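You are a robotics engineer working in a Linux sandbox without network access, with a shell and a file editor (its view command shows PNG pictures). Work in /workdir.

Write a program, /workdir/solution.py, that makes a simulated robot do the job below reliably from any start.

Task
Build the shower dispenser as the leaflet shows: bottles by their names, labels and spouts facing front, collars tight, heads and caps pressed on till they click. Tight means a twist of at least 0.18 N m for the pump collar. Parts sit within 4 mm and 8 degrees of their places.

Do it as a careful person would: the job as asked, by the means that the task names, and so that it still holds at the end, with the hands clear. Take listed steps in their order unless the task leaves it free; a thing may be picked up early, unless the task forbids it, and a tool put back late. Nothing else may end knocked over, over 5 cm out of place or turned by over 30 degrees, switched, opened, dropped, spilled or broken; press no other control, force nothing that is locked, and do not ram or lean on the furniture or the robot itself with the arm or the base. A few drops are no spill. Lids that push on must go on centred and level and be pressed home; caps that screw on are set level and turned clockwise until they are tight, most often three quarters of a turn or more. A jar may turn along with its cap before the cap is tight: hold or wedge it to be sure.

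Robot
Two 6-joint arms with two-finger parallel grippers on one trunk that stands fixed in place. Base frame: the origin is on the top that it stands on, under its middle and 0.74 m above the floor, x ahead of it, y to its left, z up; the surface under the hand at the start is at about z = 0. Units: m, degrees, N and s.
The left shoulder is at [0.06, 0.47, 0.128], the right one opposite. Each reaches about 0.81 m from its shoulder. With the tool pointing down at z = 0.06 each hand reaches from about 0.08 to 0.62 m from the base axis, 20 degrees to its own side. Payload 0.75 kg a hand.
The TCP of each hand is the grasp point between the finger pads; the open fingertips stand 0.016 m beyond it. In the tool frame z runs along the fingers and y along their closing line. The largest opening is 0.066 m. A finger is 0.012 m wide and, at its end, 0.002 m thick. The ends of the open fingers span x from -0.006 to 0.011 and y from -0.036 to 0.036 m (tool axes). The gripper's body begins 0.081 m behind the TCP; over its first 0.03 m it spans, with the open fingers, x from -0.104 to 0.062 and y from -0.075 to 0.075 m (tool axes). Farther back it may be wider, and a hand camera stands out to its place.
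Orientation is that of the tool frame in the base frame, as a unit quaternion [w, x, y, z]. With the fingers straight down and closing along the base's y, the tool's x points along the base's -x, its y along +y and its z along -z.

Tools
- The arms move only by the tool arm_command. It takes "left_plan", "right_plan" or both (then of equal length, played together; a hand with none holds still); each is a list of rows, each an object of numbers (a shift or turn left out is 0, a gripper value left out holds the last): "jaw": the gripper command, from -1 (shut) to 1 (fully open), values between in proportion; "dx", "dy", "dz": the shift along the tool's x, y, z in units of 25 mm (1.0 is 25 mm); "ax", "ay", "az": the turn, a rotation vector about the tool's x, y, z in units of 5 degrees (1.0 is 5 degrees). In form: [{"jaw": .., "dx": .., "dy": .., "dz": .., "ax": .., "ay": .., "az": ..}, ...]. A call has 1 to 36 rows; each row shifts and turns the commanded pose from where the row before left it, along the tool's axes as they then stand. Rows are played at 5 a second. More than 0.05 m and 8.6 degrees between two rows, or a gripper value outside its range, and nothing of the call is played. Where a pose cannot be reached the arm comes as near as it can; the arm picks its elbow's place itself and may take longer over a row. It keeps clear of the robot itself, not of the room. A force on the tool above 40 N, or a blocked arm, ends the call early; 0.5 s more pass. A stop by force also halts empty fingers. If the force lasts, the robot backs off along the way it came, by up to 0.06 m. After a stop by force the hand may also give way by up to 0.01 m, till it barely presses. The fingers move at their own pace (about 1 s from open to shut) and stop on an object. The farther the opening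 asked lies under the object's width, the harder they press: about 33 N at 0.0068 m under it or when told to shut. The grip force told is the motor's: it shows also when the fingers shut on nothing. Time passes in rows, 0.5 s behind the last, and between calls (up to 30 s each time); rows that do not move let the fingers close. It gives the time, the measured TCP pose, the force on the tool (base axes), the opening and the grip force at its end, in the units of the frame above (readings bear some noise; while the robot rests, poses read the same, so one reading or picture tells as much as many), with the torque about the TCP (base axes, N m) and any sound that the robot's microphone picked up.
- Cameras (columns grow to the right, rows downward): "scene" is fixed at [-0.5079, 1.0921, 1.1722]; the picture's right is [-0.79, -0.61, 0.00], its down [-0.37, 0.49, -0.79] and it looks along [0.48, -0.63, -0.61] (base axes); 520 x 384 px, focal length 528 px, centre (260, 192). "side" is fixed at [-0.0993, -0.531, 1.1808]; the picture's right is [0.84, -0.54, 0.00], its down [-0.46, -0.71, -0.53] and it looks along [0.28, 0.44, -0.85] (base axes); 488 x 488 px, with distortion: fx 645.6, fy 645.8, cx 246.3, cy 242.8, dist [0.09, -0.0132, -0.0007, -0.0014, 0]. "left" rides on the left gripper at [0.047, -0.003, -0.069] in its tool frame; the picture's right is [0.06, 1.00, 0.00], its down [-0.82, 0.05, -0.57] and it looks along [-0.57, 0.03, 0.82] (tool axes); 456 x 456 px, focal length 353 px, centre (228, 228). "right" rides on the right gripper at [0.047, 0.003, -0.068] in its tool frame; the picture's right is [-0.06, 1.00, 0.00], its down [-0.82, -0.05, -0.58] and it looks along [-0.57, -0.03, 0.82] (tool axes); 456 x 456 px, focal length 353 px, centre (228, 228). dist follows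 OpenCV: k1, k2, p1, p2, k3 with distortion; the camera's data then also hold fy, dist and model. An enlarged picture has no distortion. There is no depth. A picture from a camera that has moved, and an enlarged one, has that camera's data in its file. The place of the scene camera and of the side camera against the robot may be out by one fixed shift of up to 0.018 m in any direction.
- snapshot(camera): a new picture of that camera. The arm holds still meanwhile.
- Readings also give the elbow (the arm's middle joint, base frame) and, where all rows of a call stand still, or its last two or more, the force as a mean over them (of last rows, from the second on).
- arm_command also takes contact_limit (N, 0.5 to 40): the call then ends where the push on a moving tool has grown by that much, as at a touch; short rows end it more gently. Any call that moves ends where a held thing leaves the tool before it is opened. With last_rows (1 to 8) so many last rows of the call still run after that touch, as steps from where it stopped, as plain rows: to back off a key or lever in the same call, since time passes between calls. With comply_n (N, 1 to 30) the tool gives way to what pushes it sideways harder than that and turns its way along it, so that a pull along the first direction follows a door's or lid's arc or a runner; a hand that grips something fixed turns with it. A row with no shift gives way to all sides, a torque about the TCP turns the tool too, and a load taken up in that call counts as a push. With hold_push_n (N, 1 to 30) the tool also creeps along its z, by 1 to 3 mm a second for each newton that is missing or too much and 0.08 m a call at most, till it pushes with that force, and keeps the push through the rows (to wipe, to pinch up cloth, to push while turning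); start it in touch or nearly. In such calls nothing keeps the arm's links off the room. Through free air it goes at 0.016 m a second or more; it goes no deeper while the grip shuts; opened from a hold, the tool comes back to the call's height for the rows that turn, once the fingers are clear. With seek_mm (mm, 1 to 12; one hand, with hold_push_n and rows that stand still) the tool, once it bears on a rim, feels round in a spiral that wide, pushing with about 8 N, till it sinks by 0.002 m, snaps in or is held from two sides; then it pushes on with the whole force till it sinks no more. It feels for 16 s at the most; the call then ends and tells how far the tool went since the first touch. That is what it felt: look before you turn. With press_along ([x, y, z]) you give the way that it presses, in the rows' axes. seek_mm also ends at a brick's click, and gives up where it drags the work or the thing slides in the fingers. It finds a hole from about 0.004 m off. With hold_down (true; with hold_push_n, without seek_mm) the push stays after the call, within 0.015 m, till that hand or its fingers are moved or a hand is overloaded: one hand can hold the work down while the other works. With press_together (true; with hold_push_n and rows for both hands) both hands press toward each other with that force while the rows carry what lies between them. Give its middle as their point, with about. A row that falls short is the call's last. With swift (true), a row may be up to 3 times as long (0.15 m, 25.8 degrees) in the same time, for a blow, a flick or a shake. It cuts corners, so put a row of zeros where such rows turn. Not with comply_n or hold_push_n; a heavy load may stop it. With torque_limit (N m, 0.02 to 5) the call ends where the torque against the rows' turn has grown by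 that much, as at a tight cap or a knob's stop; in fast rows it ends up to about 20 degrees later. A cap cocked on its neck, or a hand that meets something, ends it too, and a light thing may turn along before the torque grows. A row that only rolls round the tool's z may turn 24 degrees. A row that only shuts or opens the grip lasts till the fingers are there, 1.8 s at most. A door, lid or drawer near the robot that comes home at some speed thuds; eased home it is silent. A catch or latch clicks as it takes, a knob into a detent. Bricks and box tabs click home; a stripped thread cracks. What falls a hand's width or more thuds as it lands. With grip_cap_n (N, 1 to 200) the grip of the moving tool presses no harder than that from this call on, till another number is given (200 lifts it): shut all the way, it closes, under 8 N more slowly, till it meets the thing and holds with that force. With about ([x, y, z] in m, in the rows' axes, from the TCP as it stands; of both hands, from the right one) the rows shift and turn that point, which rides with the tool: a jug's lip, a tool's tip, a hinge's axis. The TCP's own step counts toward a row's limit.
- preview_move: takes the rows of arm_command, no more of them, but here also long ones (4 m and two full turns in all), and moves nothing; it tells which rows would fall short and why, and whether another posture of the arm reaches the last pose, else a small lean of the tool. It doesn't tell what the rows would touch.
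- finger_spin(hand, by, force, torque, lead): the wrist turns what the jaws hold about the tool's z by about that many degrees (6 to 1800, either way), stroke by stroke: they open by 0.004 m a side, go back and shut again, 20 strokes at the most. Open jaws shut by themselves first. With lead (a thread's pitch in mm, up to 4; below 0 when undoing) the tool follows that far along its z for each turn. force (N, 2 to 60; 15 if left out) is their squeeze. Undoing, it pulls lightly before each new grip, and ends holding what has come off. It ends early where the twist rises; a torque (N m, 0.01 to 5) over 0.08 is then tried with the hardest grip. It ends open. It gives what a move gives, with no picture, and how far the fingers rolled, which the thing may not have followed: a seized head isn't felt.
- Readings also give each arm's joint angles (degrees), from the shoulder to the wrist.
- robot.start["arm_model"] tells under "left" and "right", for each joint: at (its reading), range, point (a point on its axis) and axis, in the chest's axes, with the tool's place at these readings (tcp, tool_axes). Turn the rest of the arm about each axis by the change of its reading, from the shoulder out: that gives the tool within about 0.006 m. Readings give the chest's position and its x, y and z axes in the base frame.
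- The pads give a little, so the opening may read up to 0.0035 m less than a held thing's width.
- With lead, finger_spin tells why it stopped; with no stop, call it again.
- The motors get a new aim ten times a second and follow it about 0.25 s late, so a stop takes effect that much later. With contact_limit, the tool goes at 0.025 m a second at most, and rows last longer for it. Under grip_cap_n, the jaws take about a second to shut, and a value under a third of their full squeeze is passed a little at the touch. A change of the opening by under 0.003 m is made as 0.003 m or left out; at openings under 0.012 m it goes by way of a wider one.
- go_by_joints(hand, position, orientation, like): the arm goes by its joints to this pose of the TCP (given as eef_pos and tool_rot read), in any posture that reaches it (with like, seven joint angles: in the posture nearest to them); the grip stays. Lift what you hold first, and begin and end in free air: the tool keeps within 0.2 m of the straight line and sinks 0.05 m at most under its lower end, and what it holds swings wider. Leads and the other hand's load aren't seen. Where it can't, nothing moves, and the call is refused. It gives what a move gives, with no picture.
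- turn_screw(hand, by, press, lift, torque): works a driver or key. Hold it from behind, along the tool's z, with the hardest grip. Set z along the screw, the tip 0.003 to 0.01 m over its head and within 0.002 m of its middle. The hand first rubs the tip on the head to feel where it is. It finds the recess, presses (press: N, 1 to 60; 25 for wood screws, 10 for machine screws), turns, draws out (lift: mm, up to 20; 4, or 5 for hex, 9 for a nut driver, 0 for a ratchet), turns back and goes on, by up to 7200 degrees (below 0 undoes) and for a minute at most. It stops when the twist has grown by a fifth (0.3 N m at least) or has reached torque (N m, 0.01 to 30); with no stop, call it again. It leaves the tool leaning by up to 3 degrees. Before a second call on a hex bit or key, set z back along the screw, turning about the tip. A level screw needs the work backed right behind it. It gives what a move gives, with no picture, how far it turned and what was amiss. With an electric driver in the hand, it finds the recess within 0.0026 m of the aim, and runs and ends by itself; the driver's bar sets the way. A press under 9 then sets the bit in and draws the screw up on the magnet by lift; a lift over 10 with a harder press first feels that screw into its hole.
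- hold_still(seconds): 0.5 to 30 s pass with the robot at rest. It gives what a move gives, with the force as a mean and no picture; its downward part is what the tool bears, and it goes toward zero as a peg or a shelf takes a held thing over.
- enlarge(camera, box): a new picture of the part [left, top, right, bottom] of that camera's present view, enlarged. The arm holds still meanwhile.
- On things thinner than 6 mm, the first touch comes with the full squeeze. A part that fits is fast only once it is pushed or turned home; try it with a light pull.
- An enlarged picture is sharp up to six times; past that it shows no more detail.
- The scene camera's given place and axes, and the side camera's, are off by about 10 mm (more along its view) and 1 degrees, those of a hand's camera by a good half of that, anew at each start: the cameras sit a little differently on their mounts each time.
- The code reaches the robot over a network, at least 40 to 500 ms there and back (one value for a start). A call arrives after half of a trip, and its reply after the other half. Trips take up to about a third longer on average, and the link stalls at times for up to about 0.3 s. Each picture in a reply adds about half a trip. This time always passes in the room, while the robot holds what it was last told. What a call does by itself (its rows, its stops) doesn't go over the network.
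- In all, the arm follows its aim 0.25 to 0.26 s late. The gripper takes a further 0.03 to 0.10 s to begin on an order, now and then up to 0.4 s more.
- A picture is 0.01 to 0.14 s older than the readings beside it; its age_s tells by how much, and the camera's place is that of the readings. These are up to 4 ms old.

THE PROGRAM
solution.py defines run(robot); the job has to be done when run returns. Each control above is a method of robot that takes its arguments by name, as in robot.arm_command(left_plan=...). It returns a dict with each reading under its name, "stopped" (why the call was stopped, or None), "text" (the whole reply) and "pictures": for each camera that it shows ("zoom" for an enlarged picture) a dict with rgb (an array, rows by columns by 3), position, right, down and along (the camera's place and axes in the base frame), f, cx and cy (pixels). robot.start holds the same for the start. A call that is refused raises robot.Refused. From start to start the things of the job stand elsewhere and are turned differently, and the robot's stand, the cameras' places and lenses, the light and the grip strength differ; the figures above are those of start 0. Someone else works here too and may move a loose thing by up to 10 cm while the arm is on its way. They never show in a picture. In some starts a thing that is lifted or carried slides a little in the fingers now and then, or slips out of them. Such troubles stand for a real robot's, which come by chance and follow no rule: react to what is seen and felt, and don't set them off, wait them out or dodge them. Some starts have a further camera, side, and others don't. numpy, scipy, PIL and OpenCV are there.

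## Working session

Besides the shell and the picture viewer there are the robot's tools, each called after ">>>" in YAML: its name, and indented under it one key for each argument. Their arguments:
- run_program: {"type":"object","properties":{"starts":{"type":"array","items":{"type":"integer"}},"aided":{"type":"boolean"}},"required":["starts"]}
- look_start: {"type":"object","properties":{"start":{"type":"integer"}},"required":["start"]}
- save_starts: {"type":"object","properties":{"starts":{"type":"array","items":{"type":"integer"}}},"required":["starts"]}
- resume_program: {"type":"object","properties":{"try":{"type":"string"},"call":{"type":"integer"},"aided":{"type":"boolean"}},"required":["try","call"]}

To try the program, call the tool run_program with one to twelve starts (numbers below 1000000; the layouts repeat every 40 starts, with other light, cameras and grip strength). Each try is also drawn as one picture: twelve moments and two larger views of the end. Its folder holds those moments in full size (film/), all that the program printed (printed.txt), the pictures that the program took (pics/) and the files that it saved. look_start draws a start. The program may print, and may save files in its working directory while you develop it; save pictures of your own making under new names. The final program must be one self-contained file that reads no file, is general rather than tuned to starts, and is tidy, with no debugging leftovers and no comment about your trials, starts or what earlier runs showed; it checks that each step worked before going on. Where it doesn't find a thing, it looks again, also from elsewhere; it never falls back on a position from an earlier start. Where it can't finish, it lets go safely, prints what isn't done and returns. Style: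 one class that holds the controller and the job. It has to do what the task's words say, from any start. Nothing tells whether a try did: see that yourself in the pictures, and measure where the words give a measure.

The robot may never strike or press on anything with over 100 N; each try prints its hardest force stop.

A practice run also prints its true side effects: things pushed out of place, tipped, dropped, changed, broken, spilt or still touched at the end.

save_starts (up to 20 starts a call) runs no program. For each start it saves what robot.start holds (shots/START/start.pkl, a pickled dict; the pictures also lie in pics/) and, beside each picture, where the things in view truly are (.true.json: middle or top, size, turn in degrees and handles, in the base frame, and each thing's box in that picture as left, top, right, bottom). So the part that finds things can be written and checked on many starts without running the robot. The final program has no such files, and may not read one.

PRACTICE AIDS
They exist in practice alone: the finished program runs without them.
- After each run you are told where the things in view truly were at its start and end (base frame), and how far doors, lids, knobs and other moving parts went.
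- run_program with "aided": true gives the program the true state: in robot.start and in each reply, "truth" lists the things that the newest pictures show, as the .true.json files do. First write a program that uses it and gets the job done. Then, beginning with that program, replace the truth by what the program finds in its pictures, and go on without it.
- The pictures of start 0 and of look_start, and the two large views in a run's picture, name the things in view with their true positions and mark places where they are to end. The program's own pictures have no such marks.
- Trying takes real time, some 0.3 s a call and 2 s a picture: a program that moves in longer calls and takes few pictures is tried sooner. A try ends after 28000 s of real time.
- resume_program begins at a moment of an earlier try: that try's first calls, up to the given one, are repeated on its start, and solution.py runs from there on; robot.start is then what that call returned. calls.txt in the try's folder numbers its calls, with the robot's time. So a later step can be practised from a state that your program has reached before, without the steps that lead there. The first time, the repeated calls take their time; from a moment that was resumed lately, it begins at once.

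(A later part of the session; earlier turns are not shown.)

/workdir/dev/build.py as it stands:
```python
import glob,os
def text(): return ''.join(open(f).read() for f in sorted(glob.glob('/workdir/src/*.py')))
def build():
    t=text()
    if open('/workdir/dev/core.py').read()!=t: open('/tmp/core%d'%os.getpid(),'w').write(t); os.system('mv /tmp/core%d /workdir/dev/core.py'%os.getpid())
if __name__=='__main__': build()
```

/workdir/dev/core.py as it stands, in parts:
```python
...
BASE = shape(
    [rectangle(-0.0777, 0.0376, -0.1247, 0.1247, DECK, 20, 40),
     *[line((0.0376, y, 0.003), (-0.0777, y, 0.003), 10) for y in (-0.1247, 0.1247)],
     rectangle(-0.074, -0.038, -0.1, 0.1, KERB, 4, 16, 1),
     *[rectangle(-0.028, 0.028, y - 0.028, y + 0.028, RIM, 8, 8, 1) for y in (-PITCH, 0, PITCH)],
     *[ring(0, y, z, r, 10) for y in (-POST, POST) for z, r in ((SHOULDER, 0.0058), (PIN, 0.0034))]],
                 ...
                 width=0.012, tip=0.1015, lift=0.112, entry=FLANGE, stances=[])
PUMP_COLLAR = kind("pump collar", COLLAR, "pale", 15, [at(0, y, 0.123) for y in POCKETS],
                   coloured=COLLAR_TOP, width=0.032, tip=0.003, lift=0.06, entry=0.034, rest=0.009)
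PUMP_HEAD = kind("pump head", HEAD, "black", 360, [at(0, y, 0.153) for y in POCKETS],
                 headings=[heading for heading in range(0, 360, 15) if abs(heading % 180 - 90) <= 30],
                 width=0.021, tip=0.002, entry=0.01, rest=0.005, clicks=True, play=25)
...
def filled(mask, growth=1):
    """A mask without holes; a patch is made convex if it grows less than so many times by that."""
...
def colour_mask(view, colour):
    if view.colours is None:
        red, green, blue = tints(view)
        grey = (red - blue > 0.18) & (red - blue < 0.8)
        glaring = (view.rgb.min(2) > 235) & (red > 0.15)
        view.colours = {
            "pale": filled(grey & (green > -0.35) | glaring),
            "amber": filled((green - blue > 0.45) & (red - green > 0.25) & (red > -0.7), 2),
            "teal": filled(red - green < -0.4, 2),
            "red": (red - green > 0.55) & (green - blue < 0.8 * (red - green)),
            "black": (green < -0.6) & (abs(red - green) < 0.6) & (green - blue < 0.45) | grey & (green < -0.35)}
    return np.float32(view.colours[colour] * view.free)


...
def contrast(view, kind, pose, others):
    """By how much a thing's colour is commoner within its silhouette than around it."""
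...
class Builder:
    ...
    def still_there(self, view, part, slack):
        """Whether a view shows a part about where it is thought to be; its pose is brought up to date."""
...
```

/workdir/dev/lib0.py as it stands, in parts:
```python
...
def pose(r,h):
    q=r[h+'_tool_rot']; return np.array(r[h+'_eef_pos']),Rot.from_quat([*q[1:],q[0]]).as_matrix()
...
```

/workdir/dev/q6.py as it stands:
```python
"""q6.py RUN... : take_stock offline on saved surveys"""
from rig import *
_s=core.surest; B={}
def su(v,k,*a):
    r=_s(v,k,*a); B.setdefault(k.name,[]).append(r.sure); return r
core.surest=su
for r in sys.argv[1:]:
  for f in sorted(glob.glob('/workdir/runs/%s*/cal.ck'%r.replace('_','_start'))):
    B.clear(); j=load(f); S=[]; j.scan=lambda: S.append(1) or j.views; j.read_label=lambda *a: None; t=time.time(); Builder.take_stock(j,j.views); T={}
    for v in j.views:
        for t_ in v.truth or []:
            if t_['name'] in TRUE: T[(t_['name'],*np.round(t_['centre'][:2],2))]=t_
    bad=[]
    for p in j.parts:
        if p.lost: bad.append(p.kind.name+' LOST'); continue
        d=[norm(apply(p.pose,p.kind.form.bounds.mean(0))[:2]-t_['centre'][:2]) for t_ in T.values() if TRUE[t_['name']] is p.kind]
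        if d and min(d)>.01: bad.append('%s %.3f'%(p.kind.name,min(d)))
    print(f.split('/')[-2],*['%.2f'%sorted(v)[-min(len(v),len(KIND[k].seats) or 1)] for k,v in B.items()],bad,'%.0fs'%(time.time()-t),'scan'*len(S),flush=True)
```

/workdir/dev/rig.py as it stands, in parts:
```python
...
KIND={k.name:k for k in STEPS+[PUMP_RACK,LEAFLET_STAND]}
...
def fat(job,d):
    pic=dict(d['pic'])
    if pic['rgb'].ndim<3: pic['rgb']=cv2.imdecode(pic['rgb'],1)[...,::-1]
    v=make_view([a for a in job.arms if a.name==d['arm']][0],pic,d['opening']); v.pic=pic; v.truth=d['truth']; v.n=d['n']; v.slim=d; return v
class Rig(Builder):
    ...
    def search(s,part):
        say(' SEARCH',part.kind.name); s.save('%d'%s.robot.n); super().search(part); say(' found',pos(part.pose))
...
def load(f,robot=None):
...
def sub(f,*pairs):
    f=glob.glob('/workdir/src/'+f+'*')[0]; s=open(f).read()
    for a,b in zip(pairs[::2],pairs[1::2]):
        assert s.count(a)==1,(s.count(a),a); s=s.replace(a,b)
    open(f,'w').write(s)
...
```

View /workdir/view/a.png

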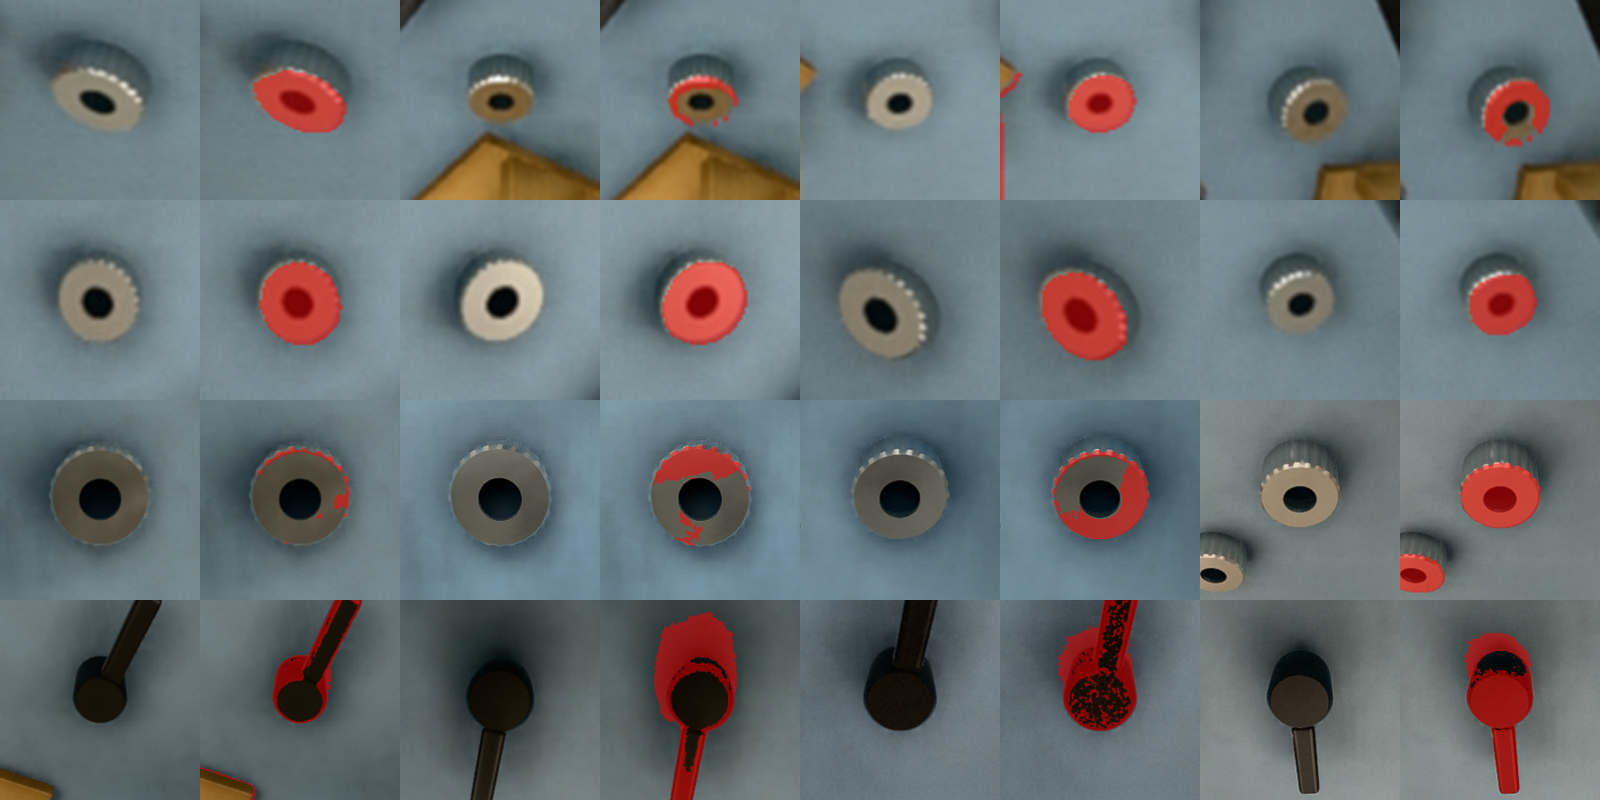

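```bash
cd /workdir/dev && python3 - <<'E'
from rig import *
sub('32','''            "amber": filled(''','''            "chrome": filled((red - blue > 0.18) & (red - green < 0.45) & (green > -0.7) | glaring),
            "amber": filled(''','''            "black": (green < -0.6) & (abs(red - green) < 0.6) & (green - blue < 0.45) | grey & (green < -0.35)}''',
'''            "black": ((green < -0.6) & (abs(red - green) < 0.6) & (green - blue < 0.45)
                      | grey & (green < -0.35) | (np.maximum(red, green) < -1.3))}''')
sub('24','''COLLAR, "pale", 15''','''COLLAR, "chrome", 15''')
E
python3 lint.py | tail -1
cat > q9.py <<'E'
"""q9.py RUN... : colour contrast of the marked small parts in close views"""
from rig import *
import re
out={}
for r in sys.argv[1:]:
  for d in sorted(glob.glob('/workdir/runs/%s_start*'%r)):
    j=load(d+'/end.ck'); D={x['n']:x for x in pickle.load(open(d+'/shots.pkl','rb'))}; k=None
    for l in open(d+'/log.txt'):
        if 'INSTALL' in l: k=KIND[' '.join(l.split()[2:-2])]
        m=re.search(r'#(\d+) +still_there.* q([\d.]+) n(\d+) c([-\d.]+)',l)
        if m and k in (PUMP_COLLAR,PUMP_HEAD):
            x=D[int(m[1])]; v=fat(j,x); c=contrast(v,k,v.pose@x['marks'][0][1],[(BASE,j.base)]); out.setdefault((k.name,float(m[2])>.5),[]).append((c,float(m[4]),d[-6:]+'#'+m[1]))
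for k,v in out.items():
    a=np.array([x[:2] for x in v]); print(k,len(v),np.percentile(a,[0,2,10,50,100],axis=0).T.round(2).tolist(),[x[2] for x in sorted(v)[:4]])
E
(timeout 570 python3 q6.py 050 043 > /tmp/q50.txt 2>&1 &  (python3 q9.py 043 048 050; timeout 400 python3 q6.py 048) > /tmp/q48.txt 2>&1; wait); cat /tmp/q48.txt /tmp/q50.txt | sed -E 's/(start[0-9]+)( [0-9.]+){7}/\1/' | cut -c1-220
```

```text
lines 2027 long []
('pump collar', True) 171 [[0.93, 0.93, 0.95, 0.97, 0.99], [-0.05, 0.04, 0.93, 0.97, 0.99]] ['art122#599', 'art122#597', 'tart70#758', 'art120#597']
('pump head', True) 187 [[0.41, 0.77, 0.89, 0.99, 1.0], [0.19, 0.56, 0.7, 0.93, 1.0]] ['tart49#976', 'tart49#989', 'tart58#1121', 'tart44#1153']
('pump head', False) 5 [[-0.25, -0.23, -0.15, -0.0, 0.64], [-0.25, -0.23, -0.15, 0.0, 0.71]] ['tart58#1063', 'art120#1034', 'tart58#1108', 'tart44#1151']
('pump collar', False) 17 [[-0.0, 0.3, 0.94, 0.96, 0.98], [0.0, 0.3, 0.94, 0.95, 0.98]] ['tart59#904', 'tart59#632', 'art117#828', 'tart59#630']
048_start59 0.81 0.80 0.82 [] 16s 
048_start60 0.90 0.93 0.99 [] 16s 
048_start61 0.76 0.87 0.99 [] 16s 
048_start62 0.77 0.86 0.86 [] 17s 
048_start63 0.88 0.95 0.96 [] 17s 
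048_start65 0.89 0.97 0.99 [] 17s 
048_start66 0.83 0.91 0.98 [] 17s 
048_start67 0.72 0.91 0.97 [] 18s 
048_start84 0.78 0.91 0.96 [] 18s 
048_start98 0.82 0.84 0.92 [] 19s 
050_start117 0.77 0.73 0.97 [] 16s 
050_start119 0.92 0.95 0.99 [] 16s 
050_start120 0.91 0.96 0.99 [] 16s 
050_start121 0.77 0.89 0.91 [] 17s 
050_start122 0.76 0.76 0.82 [] 16s 
050_start123 0.85 0.95 0.98 [] 17s 
050_start125 0.87 0.96 0.98 [] 17s 
050_start126 0.75 0.75 0.79 [] 17s 
050_start70 0.84 0.87 0.84 [] 18s 
050_start73 0.74 0.72 0.97 [] 19s 
043_start44 0.80 0.91 0.99 [] 19s 
043_start48 0.76 0.76 0.76 [] 18s 
043_start49 0.76 0.86 0.98 [] 19s 
043_start50 0.76 0.98 0.97 [] 19s 
043_start52 0.78 0.75 0.93 [] 18s 
043_start53 0.74 0.82 0.91 [] 18s 
043_start55 0.87 0.95 0.97 [] 18s 
043_start56 0.79 0.95 0.99 [] 18s 
043_start57 0.88 0.94 0.99 [] 18s 
043_start58 0.77 0.96 0.95 [] 19s 
```

```bash
cd /workdir && cat solution.py | head && ls && cp -r src src_051 && python3 dev/lint.py && wc -l dev/core.py && diff <(cat solution_049.py) dev/core.py | head -300
```

```text
import sys; sys.path.insert(0,'/workdir/dev')
from rig import run
dev
pics
runs
shots
solution.py
solution_049.py
src
src_032
src_034
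src_037
src_038
src_040
src_042
src_043
src_048
src_050
start0
view
unused globals []
unknown attrs [] unused methods []
unused locals spot {'score'}
unused locals tool {'self'}
lines 2027 long []
2027 dev/core.py
414c414
< PUMP_COLLAR = kind("pump collar", COLLAR, "pale", 15, [at(0, y, 0.123) for y in POCKETS],
---
> PUMP_COLLAR = kind("pump collar", COLLAR, "chrome", 15, [at(0, y, 0.123) for y in POCKETS],
425d424
< # ------------------------------------------------------------------ vision
427c426
< TABLE_COLOUR = np.array([125, 155, 178], np.float32)
---
> # ------------------------------------------------------------------ vision
592a592,600
> def usual_colour(views):
>     """The colour that most of the table has in some views."""
>     table, colours = plane(np.arange(0, 0.55, 0.006), np.arange(-0.5, 0.6, 0.006), 0), []
>     for view in views:
>         where = pixels(view, apply(inverse(view.pose), table))
>         colours.append(sample(view.rgb, where)[sample(view.free, where, cv2.INTER_NEAREST) > 0])
>     return np.median(np.vstack(colours), 0)
> 
> 
596,598c604,606
<     red, green, blue = colours.T
<     bluish = colours[(blue > 1.1 * red) & (green > 1.04 * red) & (blue > 0.98 * green) & (green > 50)]
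<     return np.median(bluish, 0) if len(bluish) > 600 else TABLE_COLOUR
---
>     red, green, blue = np.log(colours / view.arm.table).T
>     alike = colours[(red - blue < 0.12) & (red - green > -0.25) & (green - blue < 0.08) & (green > -1)]
>     return np.median(alike, 0) if len(alike) > 600 else view.arm.table
671a680
>         glaring = (view.rgb.min(2) > 235) & (red > 0.15)
673c682,683
<             "pale": filled(grey & (green > -0.35)),
---
>             "pale": filled(grey & (green > -0.35) | glaring),
>             "chrome": filled((red - blue > 0.18) & (red - green < 0.45) & (green > -0.7) | glaring),
677c687,688
<             "black": (green < -0.6) & (abs(red - green) < 0.6) & (green - blue < 0.45) | grey & (green < -0.35)}
---
>             "black": ((green < -0.6) & (abs(red - green) < 0.6) & (green - blue < 0.45)
>                       | grey & (green < -0.35) | (np.maximum(red, green) < -1.3))}
761c772,773
<     """How far the colour of a long, flat part lies along its length from where a pose has it."""
---
>     """How far a long, flat part lies along its length from where a pose has it: its colour tells,
>     unless its edges speak against that."""
772c784,790
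<     return max(shifts, key=lambda shift: votes[(ys > low + shift) & (ys < high + shift)].sum() - 50 * abs(shift))
---
>     shift = max(shifts, key=lambda shift: votes[(ys > low + shift) & (ys < high + shift)].sum() - 50 * abs(shift))
>     if abs(shift) > 0.005:
>         here, there = (refit(view, kind.form, pose @ at(y=y), (0.001, 0.0015, 0.0012, 0.3, 0.3, 0.5), others)
>                        for y in (0, shift))
>         if there.quality < here.quality - 0.06:
>             return 0.0
>     return shift
913c931
<                  parked=False)
---
>                  parked=False, table=None)
1251c1269
<         self.make_room(arm)
---
>         self.park(self.other(arm))
1255,1257d1272
<     def make_room(self, arm):
<         self.park(self.arms[arm is self.arms[0]])
< 
1271a1287,1289
>     def other(self, arm):
>         return self.arms[arm is self.arms[0]]
> 
1323c1341
<         arm.sightings = [sight_fingers(arm, views)]
---
>         arm.table, arm.sightings = usual_colour(views), [sight_fingers(arm, views)]
1493,1494c1511,1512
<     def find_base(self, arm):
<         """Look for the base from high up, after it has been moved."""
---
>     def find_base(self, first):
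>         """Look for the base from high up, in case it has been moved; if need be with the other hand."""
1496c1514,1515
<         for roll, lean in ((0, 10), (70, 10), (-70, 10), (0, 30)):
---
>         for arm, (roll, lean) in itertools.product((first, self.other(first)),
>                                                    ((0, 10), (70, 10), (-70, 10), (0, 30))):
1519c1538
<         self.make_room(arm)
---
>         self.park(self.other(arm))
1583c1602,1603
<         doubtful = found.sure < 0.45 or abs(overhang(view, part.kind, found.pose, others)) > 0.005
---
>         doubtful = (found.sure < 0.45 and found.quality < 0.85
>                     or abs(overhang(view, part.kind, found.pose, others)) > 0.005)
1916,1917d1935
<             if arm.parked:
<                 continue
1918a1937,1938
>             if arm.parked and not part:
>                 continue
```

>>> run_program:
  starts: [125,73,61,127,128,129]
  aided: true

```text
start 125: the program ran to its end; ended at 2044 s after 1196 calls; force stops 0; side effects: none; picture: runs/051_start125/film.png
truly, at the start (base frame, m): lock bar middle [0.21, 0.441, 0.004], turned -74.0 degrees; drip grid middle [0.134, 0.238, 0.007], turned -166.0 degrees; shampoo dispenser bottle middle [0.548, 0.259, 0.056], turned 73.0 degrees; soap pump middle [0.413, -0.1, 0.074], turned -60.0 degrees; conditioner dispenser bottle middle [0.411, 0.336, 0.056], turned -178.0 degrees; soap pump middle [0.438, -0.144, 0.074], turned -60.0 degrees; shower gel dispenser bottle middle [0.435, 0.19, 0.056], turned -162.0 degrees; soap pump middle [0.462, -0.187, 0.074], turned -60.0 degrees; pump collar middle [0.285, -0.119, 0.008], turned -81.0 degrees; pump head middle [0.179, -0.093, 0.009], turned -67.0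 degrees; pump collar middle [0.321, -0.229, 0.008], turned -107.0 degrees; pump head middle [0.18, -0.172, 0.009], turned -60.0 degrees; pump collar middle [0.302, -0.294, 0.008], turned -80.0 degrees; pump head middle [0.15, -0.27, 0.009], turned -97.0 degrees; lock cap middle [0.129, 0.159, 0.008], turned 23.0 degrees; lock cap middle [0.176, 0.043, 0.008], turned 150.0 degrees
truly, at the end (base frame, m): lock bar middle [0.3, 0.05, 0.115], turned 90.0 degrees; drip grid middle [0.243, 0.051, 0.029], turned -90.0 degrees; shampoo dispenser bottle middle [0.3, 0.122, 0.078], turned -88.0 degrees; soap pump middle [0.3, 0.123, 0.1], turned -57.0 degrees; conditioner dispenser bottle middle [0.3, 0.05, 0.078], turned -92.0 degrees; soap pump middle [0.3, 0.049, 0.1], turned -49.0 degrees; shower gel dispenser bottle middle [0.3, -0.022, 0.078], turned -91.0 degrees; soap pump middle [0.299, -0.022, 0.1], turned -33.0 degrees; pump collar middle [0.3, 0.122, 0.131], turned -106.0 degrees; pump head middle [0.286, 0.123, 0.162], turned -91.0 degrees; pump collar middle [0.3, 0.05, 0.131], turned 20.0 degrees; pump head middle [0.285, 0.049, 0.162], turned -91.0 degrees; pump collar middle [0.3, -0.022, 0.131], turned 75.0 degrees; pump head middle [0.284, -0.022, 0.162], turned -90.0 degrees; lock cap middle [0.3, 0.163, 0.127], turned -66.0 degrees; lock cap middle [0.3, -0.063, 0.127], turned 119.0 degrees
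DONE
16 seen, worst 1.4 mm 2 deg; OK

start 73: the program ran to its end; ended at 2172 s after 1294 calls; force stops 0; side effects: none; picture: runs/051_start73/film.png
truly, at the start (base frame, m): lock bar middle [0.229, 0.4, 0.004], turned -138.0 degrees; drip grid middle [0.034, 0.128, 0.007], turned -141.0 degrees; shampoo dispenser bottle middle [0.423, 0.4, 0.056], turned 127.0 degrees; soap pump middle [0.47, -0.174, 0.074], turned -83.0 degrees; conditioner dispenser bottle middle [0.404, 0.499, 0.056], turned 140.0 degrees; soap pump middle [0.476, -0.223, 0.074], turned -83.0 degrees; shower gel dispenser bottle middle [0.407, 0.208, 0.056], turned -108.0 degrees; soap pump middle [0.483, -0.273, 0.074], turned -83.0 degrees; pump collar middle [0.381, -0.068, 0.008], turned -71.0 degrees; pump head middle [0.098, -0.068, 0.009], turned -69.0 degrees; pump collar middle [0.347, -0.13, 0.008], turned -91.0 degrees; pump head middle [0.197, -0.164, 0.009], turned -65.0 degrees; pump collar middle [0.342, -0.194, 0.008], turned 107.0 degrees; pump head middle [0.256, -0.241, 0.009], turned -103.0 degrees; lock cap middle [0.164, 0.107, 0.008], turned -81.0 degrees; lock cap middle [0.124, 0.026, 0.008], turned -83.0 degrees
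truly, at the end (base frame, m): lock bar middle [0.301, 0.05, 0.115], turned 90.0 degrees; drip grid middle [0.244, 0.05, 0.029], turned -90.0 degrees; shampoo dispenser bottle middle [0.301, 0.121, 0.078], turned -90.0 degrees; soap pump middle [0.3, 0.122, 0.1], turned -5.0 degrees; conditioner dispenser bottle middle [0.3, 0.05, 0.078], turned -91.0 degrees; soap pump middle [0.3, 0.05, 0.1], turned -51.0 degrees; shower gel dispenser bottle middle [0.301, -0.022, 0.078], turned -90.0 degrees; soap pump middle [0.3, -0.022, 0.1], turned -40.0 degrees; pump collar middle [0.301, 0.121, 0.131], turned 114.0 degrees; pump head middle [0.285, 0.122, 0.162], turned -90.0 degrees; pump collar middle [0.3, 0.05, 0.131], turned -98.0 degrees; pump head middle [0.285, 0.05, 0.162], turned -90.0 degrees; pump collar middle [0.301, -0.022, 0.131], turned 146.0 degrees; pump head middle [0.286, -0.022, 0.162], turned -89.0 degrees; lock cap middle [0.3, 0.163, 0.127], turned 54.0 degrees; lock cap middle [0.3, -0.063, 0.127], turned 111.0 degrees
Trying again: the conditioner bottle slipped out of the fingers
Trying again: the fingers did not close on the middle of the pump
DONE
16 seen, worst 1.4 mm 1 deg; OK

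start 61: the program ran to its end; ended at 2064 s after 1220 calls; force stops 0; side effects: none; picture: runs/051_start61/film.png
truly, at the start (base frame, m): lock bar middle [0.298, 0.22, 0.004], turned -91.0 degrees; drip grid middle [0.124, 0.261, 0.007], turned -36.0 degrees; shampoo dispenser bottle middle [0.392, 0.23, 0.056], turned -130.0 degrees; soap pump middle [0.395, -0.277, 0.074], turned -70.0 degrees; conditioner dispenser bottle middle [0.484, 0.318, 0.056], turned -73.0 degrees; soap pump middle [0.412, -0.324, 0.074], turned -70.0 degrees; shower gel dispenser bottle middle [0.437, 0.005, 0.056], turned -54.0 degrees; soap pump middle [0.429, -0.371, 0.074], turned -70.0 degrees; pump collar middle [0.421, -0.114, 0.008], turned -56.0 degrees; pump head middle [0.096, -0.14, 0.009], turned -97.0 degrees; pump collar middle [0.287, -0.274, 0.008], turned -60.0 degrees; pump head middle [0.141, -0.292, 0.009], turned -52.0 degrees; pump collar middle [0.301, -0.401, 0.008], turned -60.0 degrees; pump head middle [0.207, -0.44, 0.009], turned -51.0 degrees; lock cap middle [0.138, -0.035, 0.008], turned -90.0 degrees; lock cap middle [0.134, -0.082, 0.008], turned -96.0 degrees
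truly, at the end (base frame, m): lock bar middle [0.299, -0.05, 0.115], turned -90.0 degrees; drip grid middle [0.244, -0.05, 0.029], turned -90.0 degrees; shampoo dispenser bottle middle [0.3, 0.022, 0.078], turned -92.0 degrees; conditioner dispenser bottle middle [0.301, -0.05, 0.078], turned -90.0 degrees; soap pump middle [0.301, -0.049, 0.1], turned -9.0 degrees; shower gel dispenser bottle middle [0.3, -0.122, 0.078], turned -90.0 degrees; soap pump middle [0.3, -0.122, 0.1], turned -105.0 degrees; pump collar middle [0.3, 0.022, 0.131], turned -20.0 degrees; pump head middle [0.285, 0.022, 0.162], turned -90.0 degrees; pump collar middle [0.301, -0.05, 0.131], turned -125.0 degrees; pump head middle [0.286, -0.049, 0.162], turned -90.0 degrees; pump collar middle [0.3, -0.122, 0.131], turned -41.0 degrees; pump head middle [0.285, -0.122, 0.162], turned -91.0 degrees; lock cap middle [0.3, 0.063, 0.127], turned 0.0 degrees; lock cap middle [0.3, -0.163, 0.127], turned -130.0 degrees; pump stand middle [0.411, -0.324, 0.054], turned -70.0 degrees
DONE
15 seen, worst 2.2 mm 2 deg; OK

start 127: the program ran to its end; ended at 2134 s after 1324 calls; force stops 0; side effects: none; picture: runs/051_start127/film.png
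truly, at the start (base frame, m): lock bar middle [0.194, 0.254, 0.004], turned -62.0 degrees; drip grid middle [0.11, 0.084, 0.007], turned 4.0 degrees; shampoo dispenser bottle middle [0.484, 0.205, 0.056], turned -107.0 degrees; soap pump middle [0.416, -0.199, 0.074], turned -59.0 degrees; conditioner dispenser bottle middle [0.377, 0.426, 0.056], turned -139.0 degrees; soap pump middle [0.442, -0.242, 0.074], turned -59.0 degrees; shower gel dispenser bottle middle [0.467, -0.038, 0.056], turned 56.0 degrees; soap pump middle [0.468, -0.285, 0.074], turned -59.0 degrees; pump collar middle [0.297, -0.224, 0.008], turned -108.0 degrees; pump head middle [0.143, -0.2, 0.009], turned 125.0 degrees; pump collar middle [0.299, -0.284, 0.008], turned -91.0 degrees; pump head middle [0.216, -0.226, 0.009], turned -84.0 degrees; pump collar middle [0.318, -0.394, 0.008], turned -82.0 degrees; pump head middle [0.097, -0.339, 0.009], turned -95.0 degrees; lock cap middle [0.097, -0.014, 0.008], turned 131.0 degrees; lock cap middle [0.184, -0.081, 0.008], turned 33.0 degrees
truly, at the end (base frame, m): lock bar middle [0.299, -0.05, 0.115], turned 90.0 degrees; drip grid middle [0.244, -0.051, 0.029], turned -90.0 degrees; shampoo dispenser bottle middle [0.3, 0.022, 0.078], turned -90.0 degrees; soap pump middle [0.3, 0.022, 0.1], turned -30.0 degrees; conditioner dispenser bottle middle [0.3, -0.05, 0.078], turned -91.0 degrees; soap pump middle [0.3, -0.05, 0.1], turned -31.0 degrees; shower gel dispenser bottle middle [0.3, -0.122, 0.078], turned -93.0 degrees; soap pump middle [0.3, -0.122, 0.1], turned -34.0 degrees; pump collar middle [0.3, 0.022, 0.131], turned -98.0 degrees; pump head middle [0.285, -0.05, 0.163], turned -89.0 degrees; pump collar middle [0.3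, -0.05, 0.131], turned -47.0 degrees; pump head middle [0.285, 0.022, 0.162], turned -90.0 degrees; pump collar middle [0.3, -0.122, 0.131], turned 43.0 degrees; pump head middle [0.285, -0.122, 0.162], turned -90.0 degrees; lock cap middle [0.3, -0.163, 0.129], turned 176.0 degrees; lock cap middle [0.3, 0.063, 0.127], turned 142.0 degrees
DONE
16 seen, worst 2.2 mm 3 deg; OK

start 128: the program ran to its end; ended at 2067 s after 1180 calls; force stops 0; side effects: none; picture: runs/051_start128/film.png
truly, at the start (base frame, m): lock bar middle [0.27, 0.337, 0.004], turned 98.0 degrees; drip grid middle [0.089, 0.202, 0.007], turned -104.0 degrees; shampoo dispenser bottle middle [0.44, 0.315, 0.056], turned -54.0 degrees; soap pump middle [0.467, -0.193, 0.074], turned -87.0 degrees; conditioner dispenser bottle middle [0.454, 0.449, 0.056], turned -144.0 degrees; soap pump middle [0.469, -0.243, 0.074], turned -87.0 degrees; shower gel dispenser bottle middle [0.431, 0.211, 0.056], turned -100.0 degrees; soap pump middle [0.472, -0.293, 0.074], turned -87.0 degrees; pump collar middle [0.345, -0.114, 0.008], turned -97.0 degrees; pump head middle [0.144, -0.117, 0.009], turned 41.0 degrees; pump collar middle [0.37, -0.219, 0.008], turned -78.0 degrees; pump head middle [0.309, -0.233, 0.009], turned -92.0 degrees; pump collar middle [0.35, -0.317, 0.008], turned -89.0 degrees; pump head middle [0.194, -0.345, 0.009], turned -142.0 degrees; lock cap middle [0.175, -0.029, 0.008], turned -76.0 degrees; lock cap middle [0.139, 0.04, 0.008], turned -85.0 degrees
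truly, at the end (base frame, m): lock bar middle [0.3, 0.049, 0.115], turned -90.0 degrees; drip grid middle [0.244, 0.049, 0.029], turned -90.0 degrees; shampoo dispenser bottle middle [0.301, 0.122, 0.078], turned -91.0 degrees; soap pump middle [0.3, 0.122, 0.1], turned 18.0 degrees; conditioner dispenser bottle middle [0.3, 0.05, 0.078], turned -92.0 degrees; soap pump middle [0.3, 0.05, 0.1], turned -62.0 degrees; shower gel dispenser bottle middle [0.3, -0.022, 0.078], turned -92.0 degrees; soap pump middle [0.3, -0.021, 0.1], turned -46.0 degrees; pump collar middle [0.301, 0.122, 0.131], turned 138.0 degrees; pump head middle [0.286, 0.122, 0.162], turned -90.0 degrees; pump collar middle [0.3, 0.05, 0.131], turned -24.0 degrees; pump head middle [0.285, 0.05, 0.162], turned -90.0 degrees; pump collar middle [0.3, -0.022, 0.131], turned -127.0 degrees; pump head middle [0.285, -0.021, 0.162], turned -90.0 degrees; lock cap middle [0.3, -0.063, 0.127], turned -162.0 degrees; lock cap middle [0.3, 0.163, 0.127], turned -99.0 degrees
DONE
16 seen, worst 2.0 mm 2 deg; OK

start 129: the program ran to its end; ended at 2017 s after 1176 calls; force stops 0; side effects: none; picture: runs/051_start129/film.png
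truly, at the start (base frame, m): lock bar middle [0.464, 0.321, 0.004], turned -95.0 degrees; drip grid middle [0.244, 0.269, 0.007], turned 49.0 degrees; shampoo dispenser bottle middle [0.365, 0.311, 0.056], turned 21.0 degrees; soap pump middle [0.42, -0.273, 0.074], turned -97.0 degrees; conditioner dispenser bottle middle [0.378, 0.474, 0.056], turned -52.0 degrees; soap pump middle [0.414, -0.323, 0.074], turned -97.0 degrees; shower gel dispenser bottle middle [0.455, 0.11, 0.056], turned -81.0 degrees; soap pump middle [0.408, -0.372, 0.074], turned -97.0 degrees; pump collar middle [0.168, -0.09, 0.008], turned -134.0 degrees; pump head middle [0.142, -0.164, 0.009], turned 120.0 degrees; pump collar middle [0.297, -0.17, 0.008], turned -53.0 degrees; pump head middle [0.214, -0.227, 0.009], turned -85.0 degrees; pump collar middle [0.297, -0.294, 0.008], turned -85.0 degrees; pump head middle [0.302, -0.228, 0.009], turned -96.0 degrees; lock cap middle [0.153, -0.003, 0.008], turned -28.0 degrees; lock cap middle [0.192, -0.041, 0.008], turned -97.0 degrees
truly, at the end (base frame, m): lock bar middle [0.3, 0.0, 0.115], turned 90.0 degrees; drip grid middle [0.244, -0.001, 0.029], turned -90.0 degrees; shampoo dispenser bottle middle [0.3, 0.072, 0.078], turned -89.0 degrees; soap pump middle [0.3, 0.072, 0.1], turned -55.0 degrees; conditioner dispenser bottle middle [0.3, 0.0, 0.078], turned -92.0 degrees; soap pump middle [0.3, 0.0, 0.1], turned -65.0 degrees; shower gel dispenser bottle middle [0.3, -0.072, 0.078], turned -93.0 degrees; soap pump middle [0.3, -0.072, 0.1], turned 142.0 degrees; pump collar middle [0.3, 0.072, 0.131], turned -152.0 degrees; pump head middle [0.285, 0.072, 0.162], turned -90.0 degrees; pump collar middle [0.3, 0.0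, 0.131], turned -66.0 degrees; pump head middle [0.285, -0.072, 0.162], turned -90.0 degrees; pump collar middle [0.3, -0.072, 0.131], turned 57.0 degrees; pump head middle [0.285, 0.0, 0.162], turned -90.0 degrees; lock cap middle [0.3, 0.113, 0.127], turned -12.0 degrees; lock cap middle [0.3, -0.113, 0.127], turned 159.0 degrees
DONE
16 seen, worst 1.0 mm 3 deg; OK
```

```bash
cd /workdir && grep -n -i "cap" runs/051_start127/log.txt | head -60; grep -n "def .*cap\|def snap\|def press\|def click" -A32 src/40_job.py | head -200
```

```text
2:#75 stock eaflet(0.574 -0.046 -0.001 y-1 t28) p rack(0.443 -0.242 -0.000 y31 t0) pump(0.469 -0.285 0.011 y31 t0) pump(0.443 -0.242 0.011 y31 t0) pump(0.417 -0.200 0.011 y31 t0) bottle(0.471 -0.038 -0.001 y147 t0) bottle(0.485 0.204 -0.001 y-20 t0) bottle(0.377 0.426 0.001 y-49 t0) ck bar(0.194 0.254 -0.001 y28 t0) p grid(0.111 0.084 -0.001 y94 t0) collar(0.297 -0.223 -0.000 y-0 t0) collar(0.299 -0.285 -0.000 y-0 t0) collar(0.316 -0.393 -0.000 y-0 t0) p head(0.231 -0.225 -0.000 y6 t0) p head(0.132 -0.208 -0.000 y-145 t0) p head(0.112 -0.340 -0.000 y-5 t0) ck cap(0.184 -0.081 -0.000 y0 t0) ck cap(0.098 -0.014 -0.000 y-0 t0)
63:#320 INSTALL lock cap 0.11 t529
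73:#353    seated cap [-0.2 -0.2 -0.2 -0.  -0.   0. ] q0.94 n28 
82:#378 INSTALL lock cap -0.11 t632
92:#414    seated cap [ 0.4 -0.2 -0.1 -0.2  0.2  0.1] q0.93 n32 
54:    def clicked(self, since):
55-        """Whether something has snapped home, and not come off again, after so many sounds."""
56-        sounds = " ".join(self.sounds[since:])
57-        return max(sounds.rfind("snap"), sounds.rfind("click")) > sounds.rfind("pop")
58-
59-    def tool(self, arm):
60-        return tool_pose(arm, arm.q)
61-
62-    def follow(self, arm, way, speed=0.17, ending=REST, learn=0.7, **options):
63-        """Move through postures; what is missed at the end corrects the commands that follow."""
64-        rows, last = [], arm.q
65-        for q in paced([arm.q, *way], speed):
66-            moved = abs(q - last) > JITTER
67-            arm.direction = np.where(moved, np.sign(q - last), arm.direction)
68-            last = np.where(moved, q, last)
69-            command = q + arm.bias + lead(q, arm.direction)
70-            rows += short_rows(arm.command, command)
71-            arm.command = command
72-        done = self.send(arm, rows + ending, **options)
73-        if done:
74-            arm.bias = (arm.bias + learn * (way[-1] - arm.q).clip(-1.5, 1.5)).clip(-4, 4)
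75-        return done
76-
77-    def glide(self, arm, pose, speed=0.06, **options):
78-        return self.follow(arm, straight(arm, self.tool(arm), pose), speed, SHIVER + REST, **options)
79-
80-    def settle(self, arm, pose, tolerance=0.0006):
81-        """Come to a pose exactly; tells whether the way down to it was free."""
82-        bias, held_up = arm.bias, 0
83-        for tries in range(8):
84-            self.glide(arm, pose)
85-            off = (self.tool(arm) - pose)[:3, 3]
86-            held_up = held_up + off[2] if off[2] > 0.0018 else 0
--
682:    def press(self, part):
683-        """Press a cap or a head home with the tips of the shut fingers."""
684-        arm, kind, since = self.nearer_arm(part.pose), part.kind, len(self.sounds)
685-        self.revisit(arm, part, over_top)
686-        touch = poke(arm, apply(part.pose, (0, 0, kind.form.bounds[1, 2])))
687-        self.set_jaw(arm, 0, 10)
688-        self.glide(arm, at(z=0.011) @ touch)
689-        self.settle(arm, at(z=0.005) @ touch)
690-        self.lower(arm, touch, 0.005, 0.001)
691-        self.push(arm, touch, kind.rest, since)
692-        self.follow(arm, [arm.q], learn=0)
693-        self.glide(arm, at(z=0.03) @ touch)
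694-        self.set_jaw(arm, OPEN)
695-        if not self.clicked(since):
696-            raise RuntimeError(f"the {kind.name} did not click")
697-
698-    def align(self, part):
699-        """Turn a head that is home till its spout points to the front."""
700-        for _ in range(4):
701-            self.revisit(self.nearer_arm(part.pose), part, over_top)
702-            askew = bearing((inverse(self.base) @ part.pose)[:, 0])
703-            if abs(askew) < 5:
704-                return
705-            hold = self.plan(part, part.pose)[0]
706-            if self.take(part, hold, lift=False):
707-                askew = bearing((inverse(self.base) @ part.pose)[:, 0])
708-                swing = part.pose @ turn(2, -askew) @ inverse(part.pose)
709-                self.glide(hold.arm, swing @ self.tool(hold.arm), learn=0)
710-                self.let_go(hold.arm, part.kind.width)
711-        raise RuntimeError("the spout does not turn to the front")
712-
713-    def spin(self, arm, degrees, step):
714-        """Turn the wrist clockwise, following the thread; tells the twist at the end."""
```

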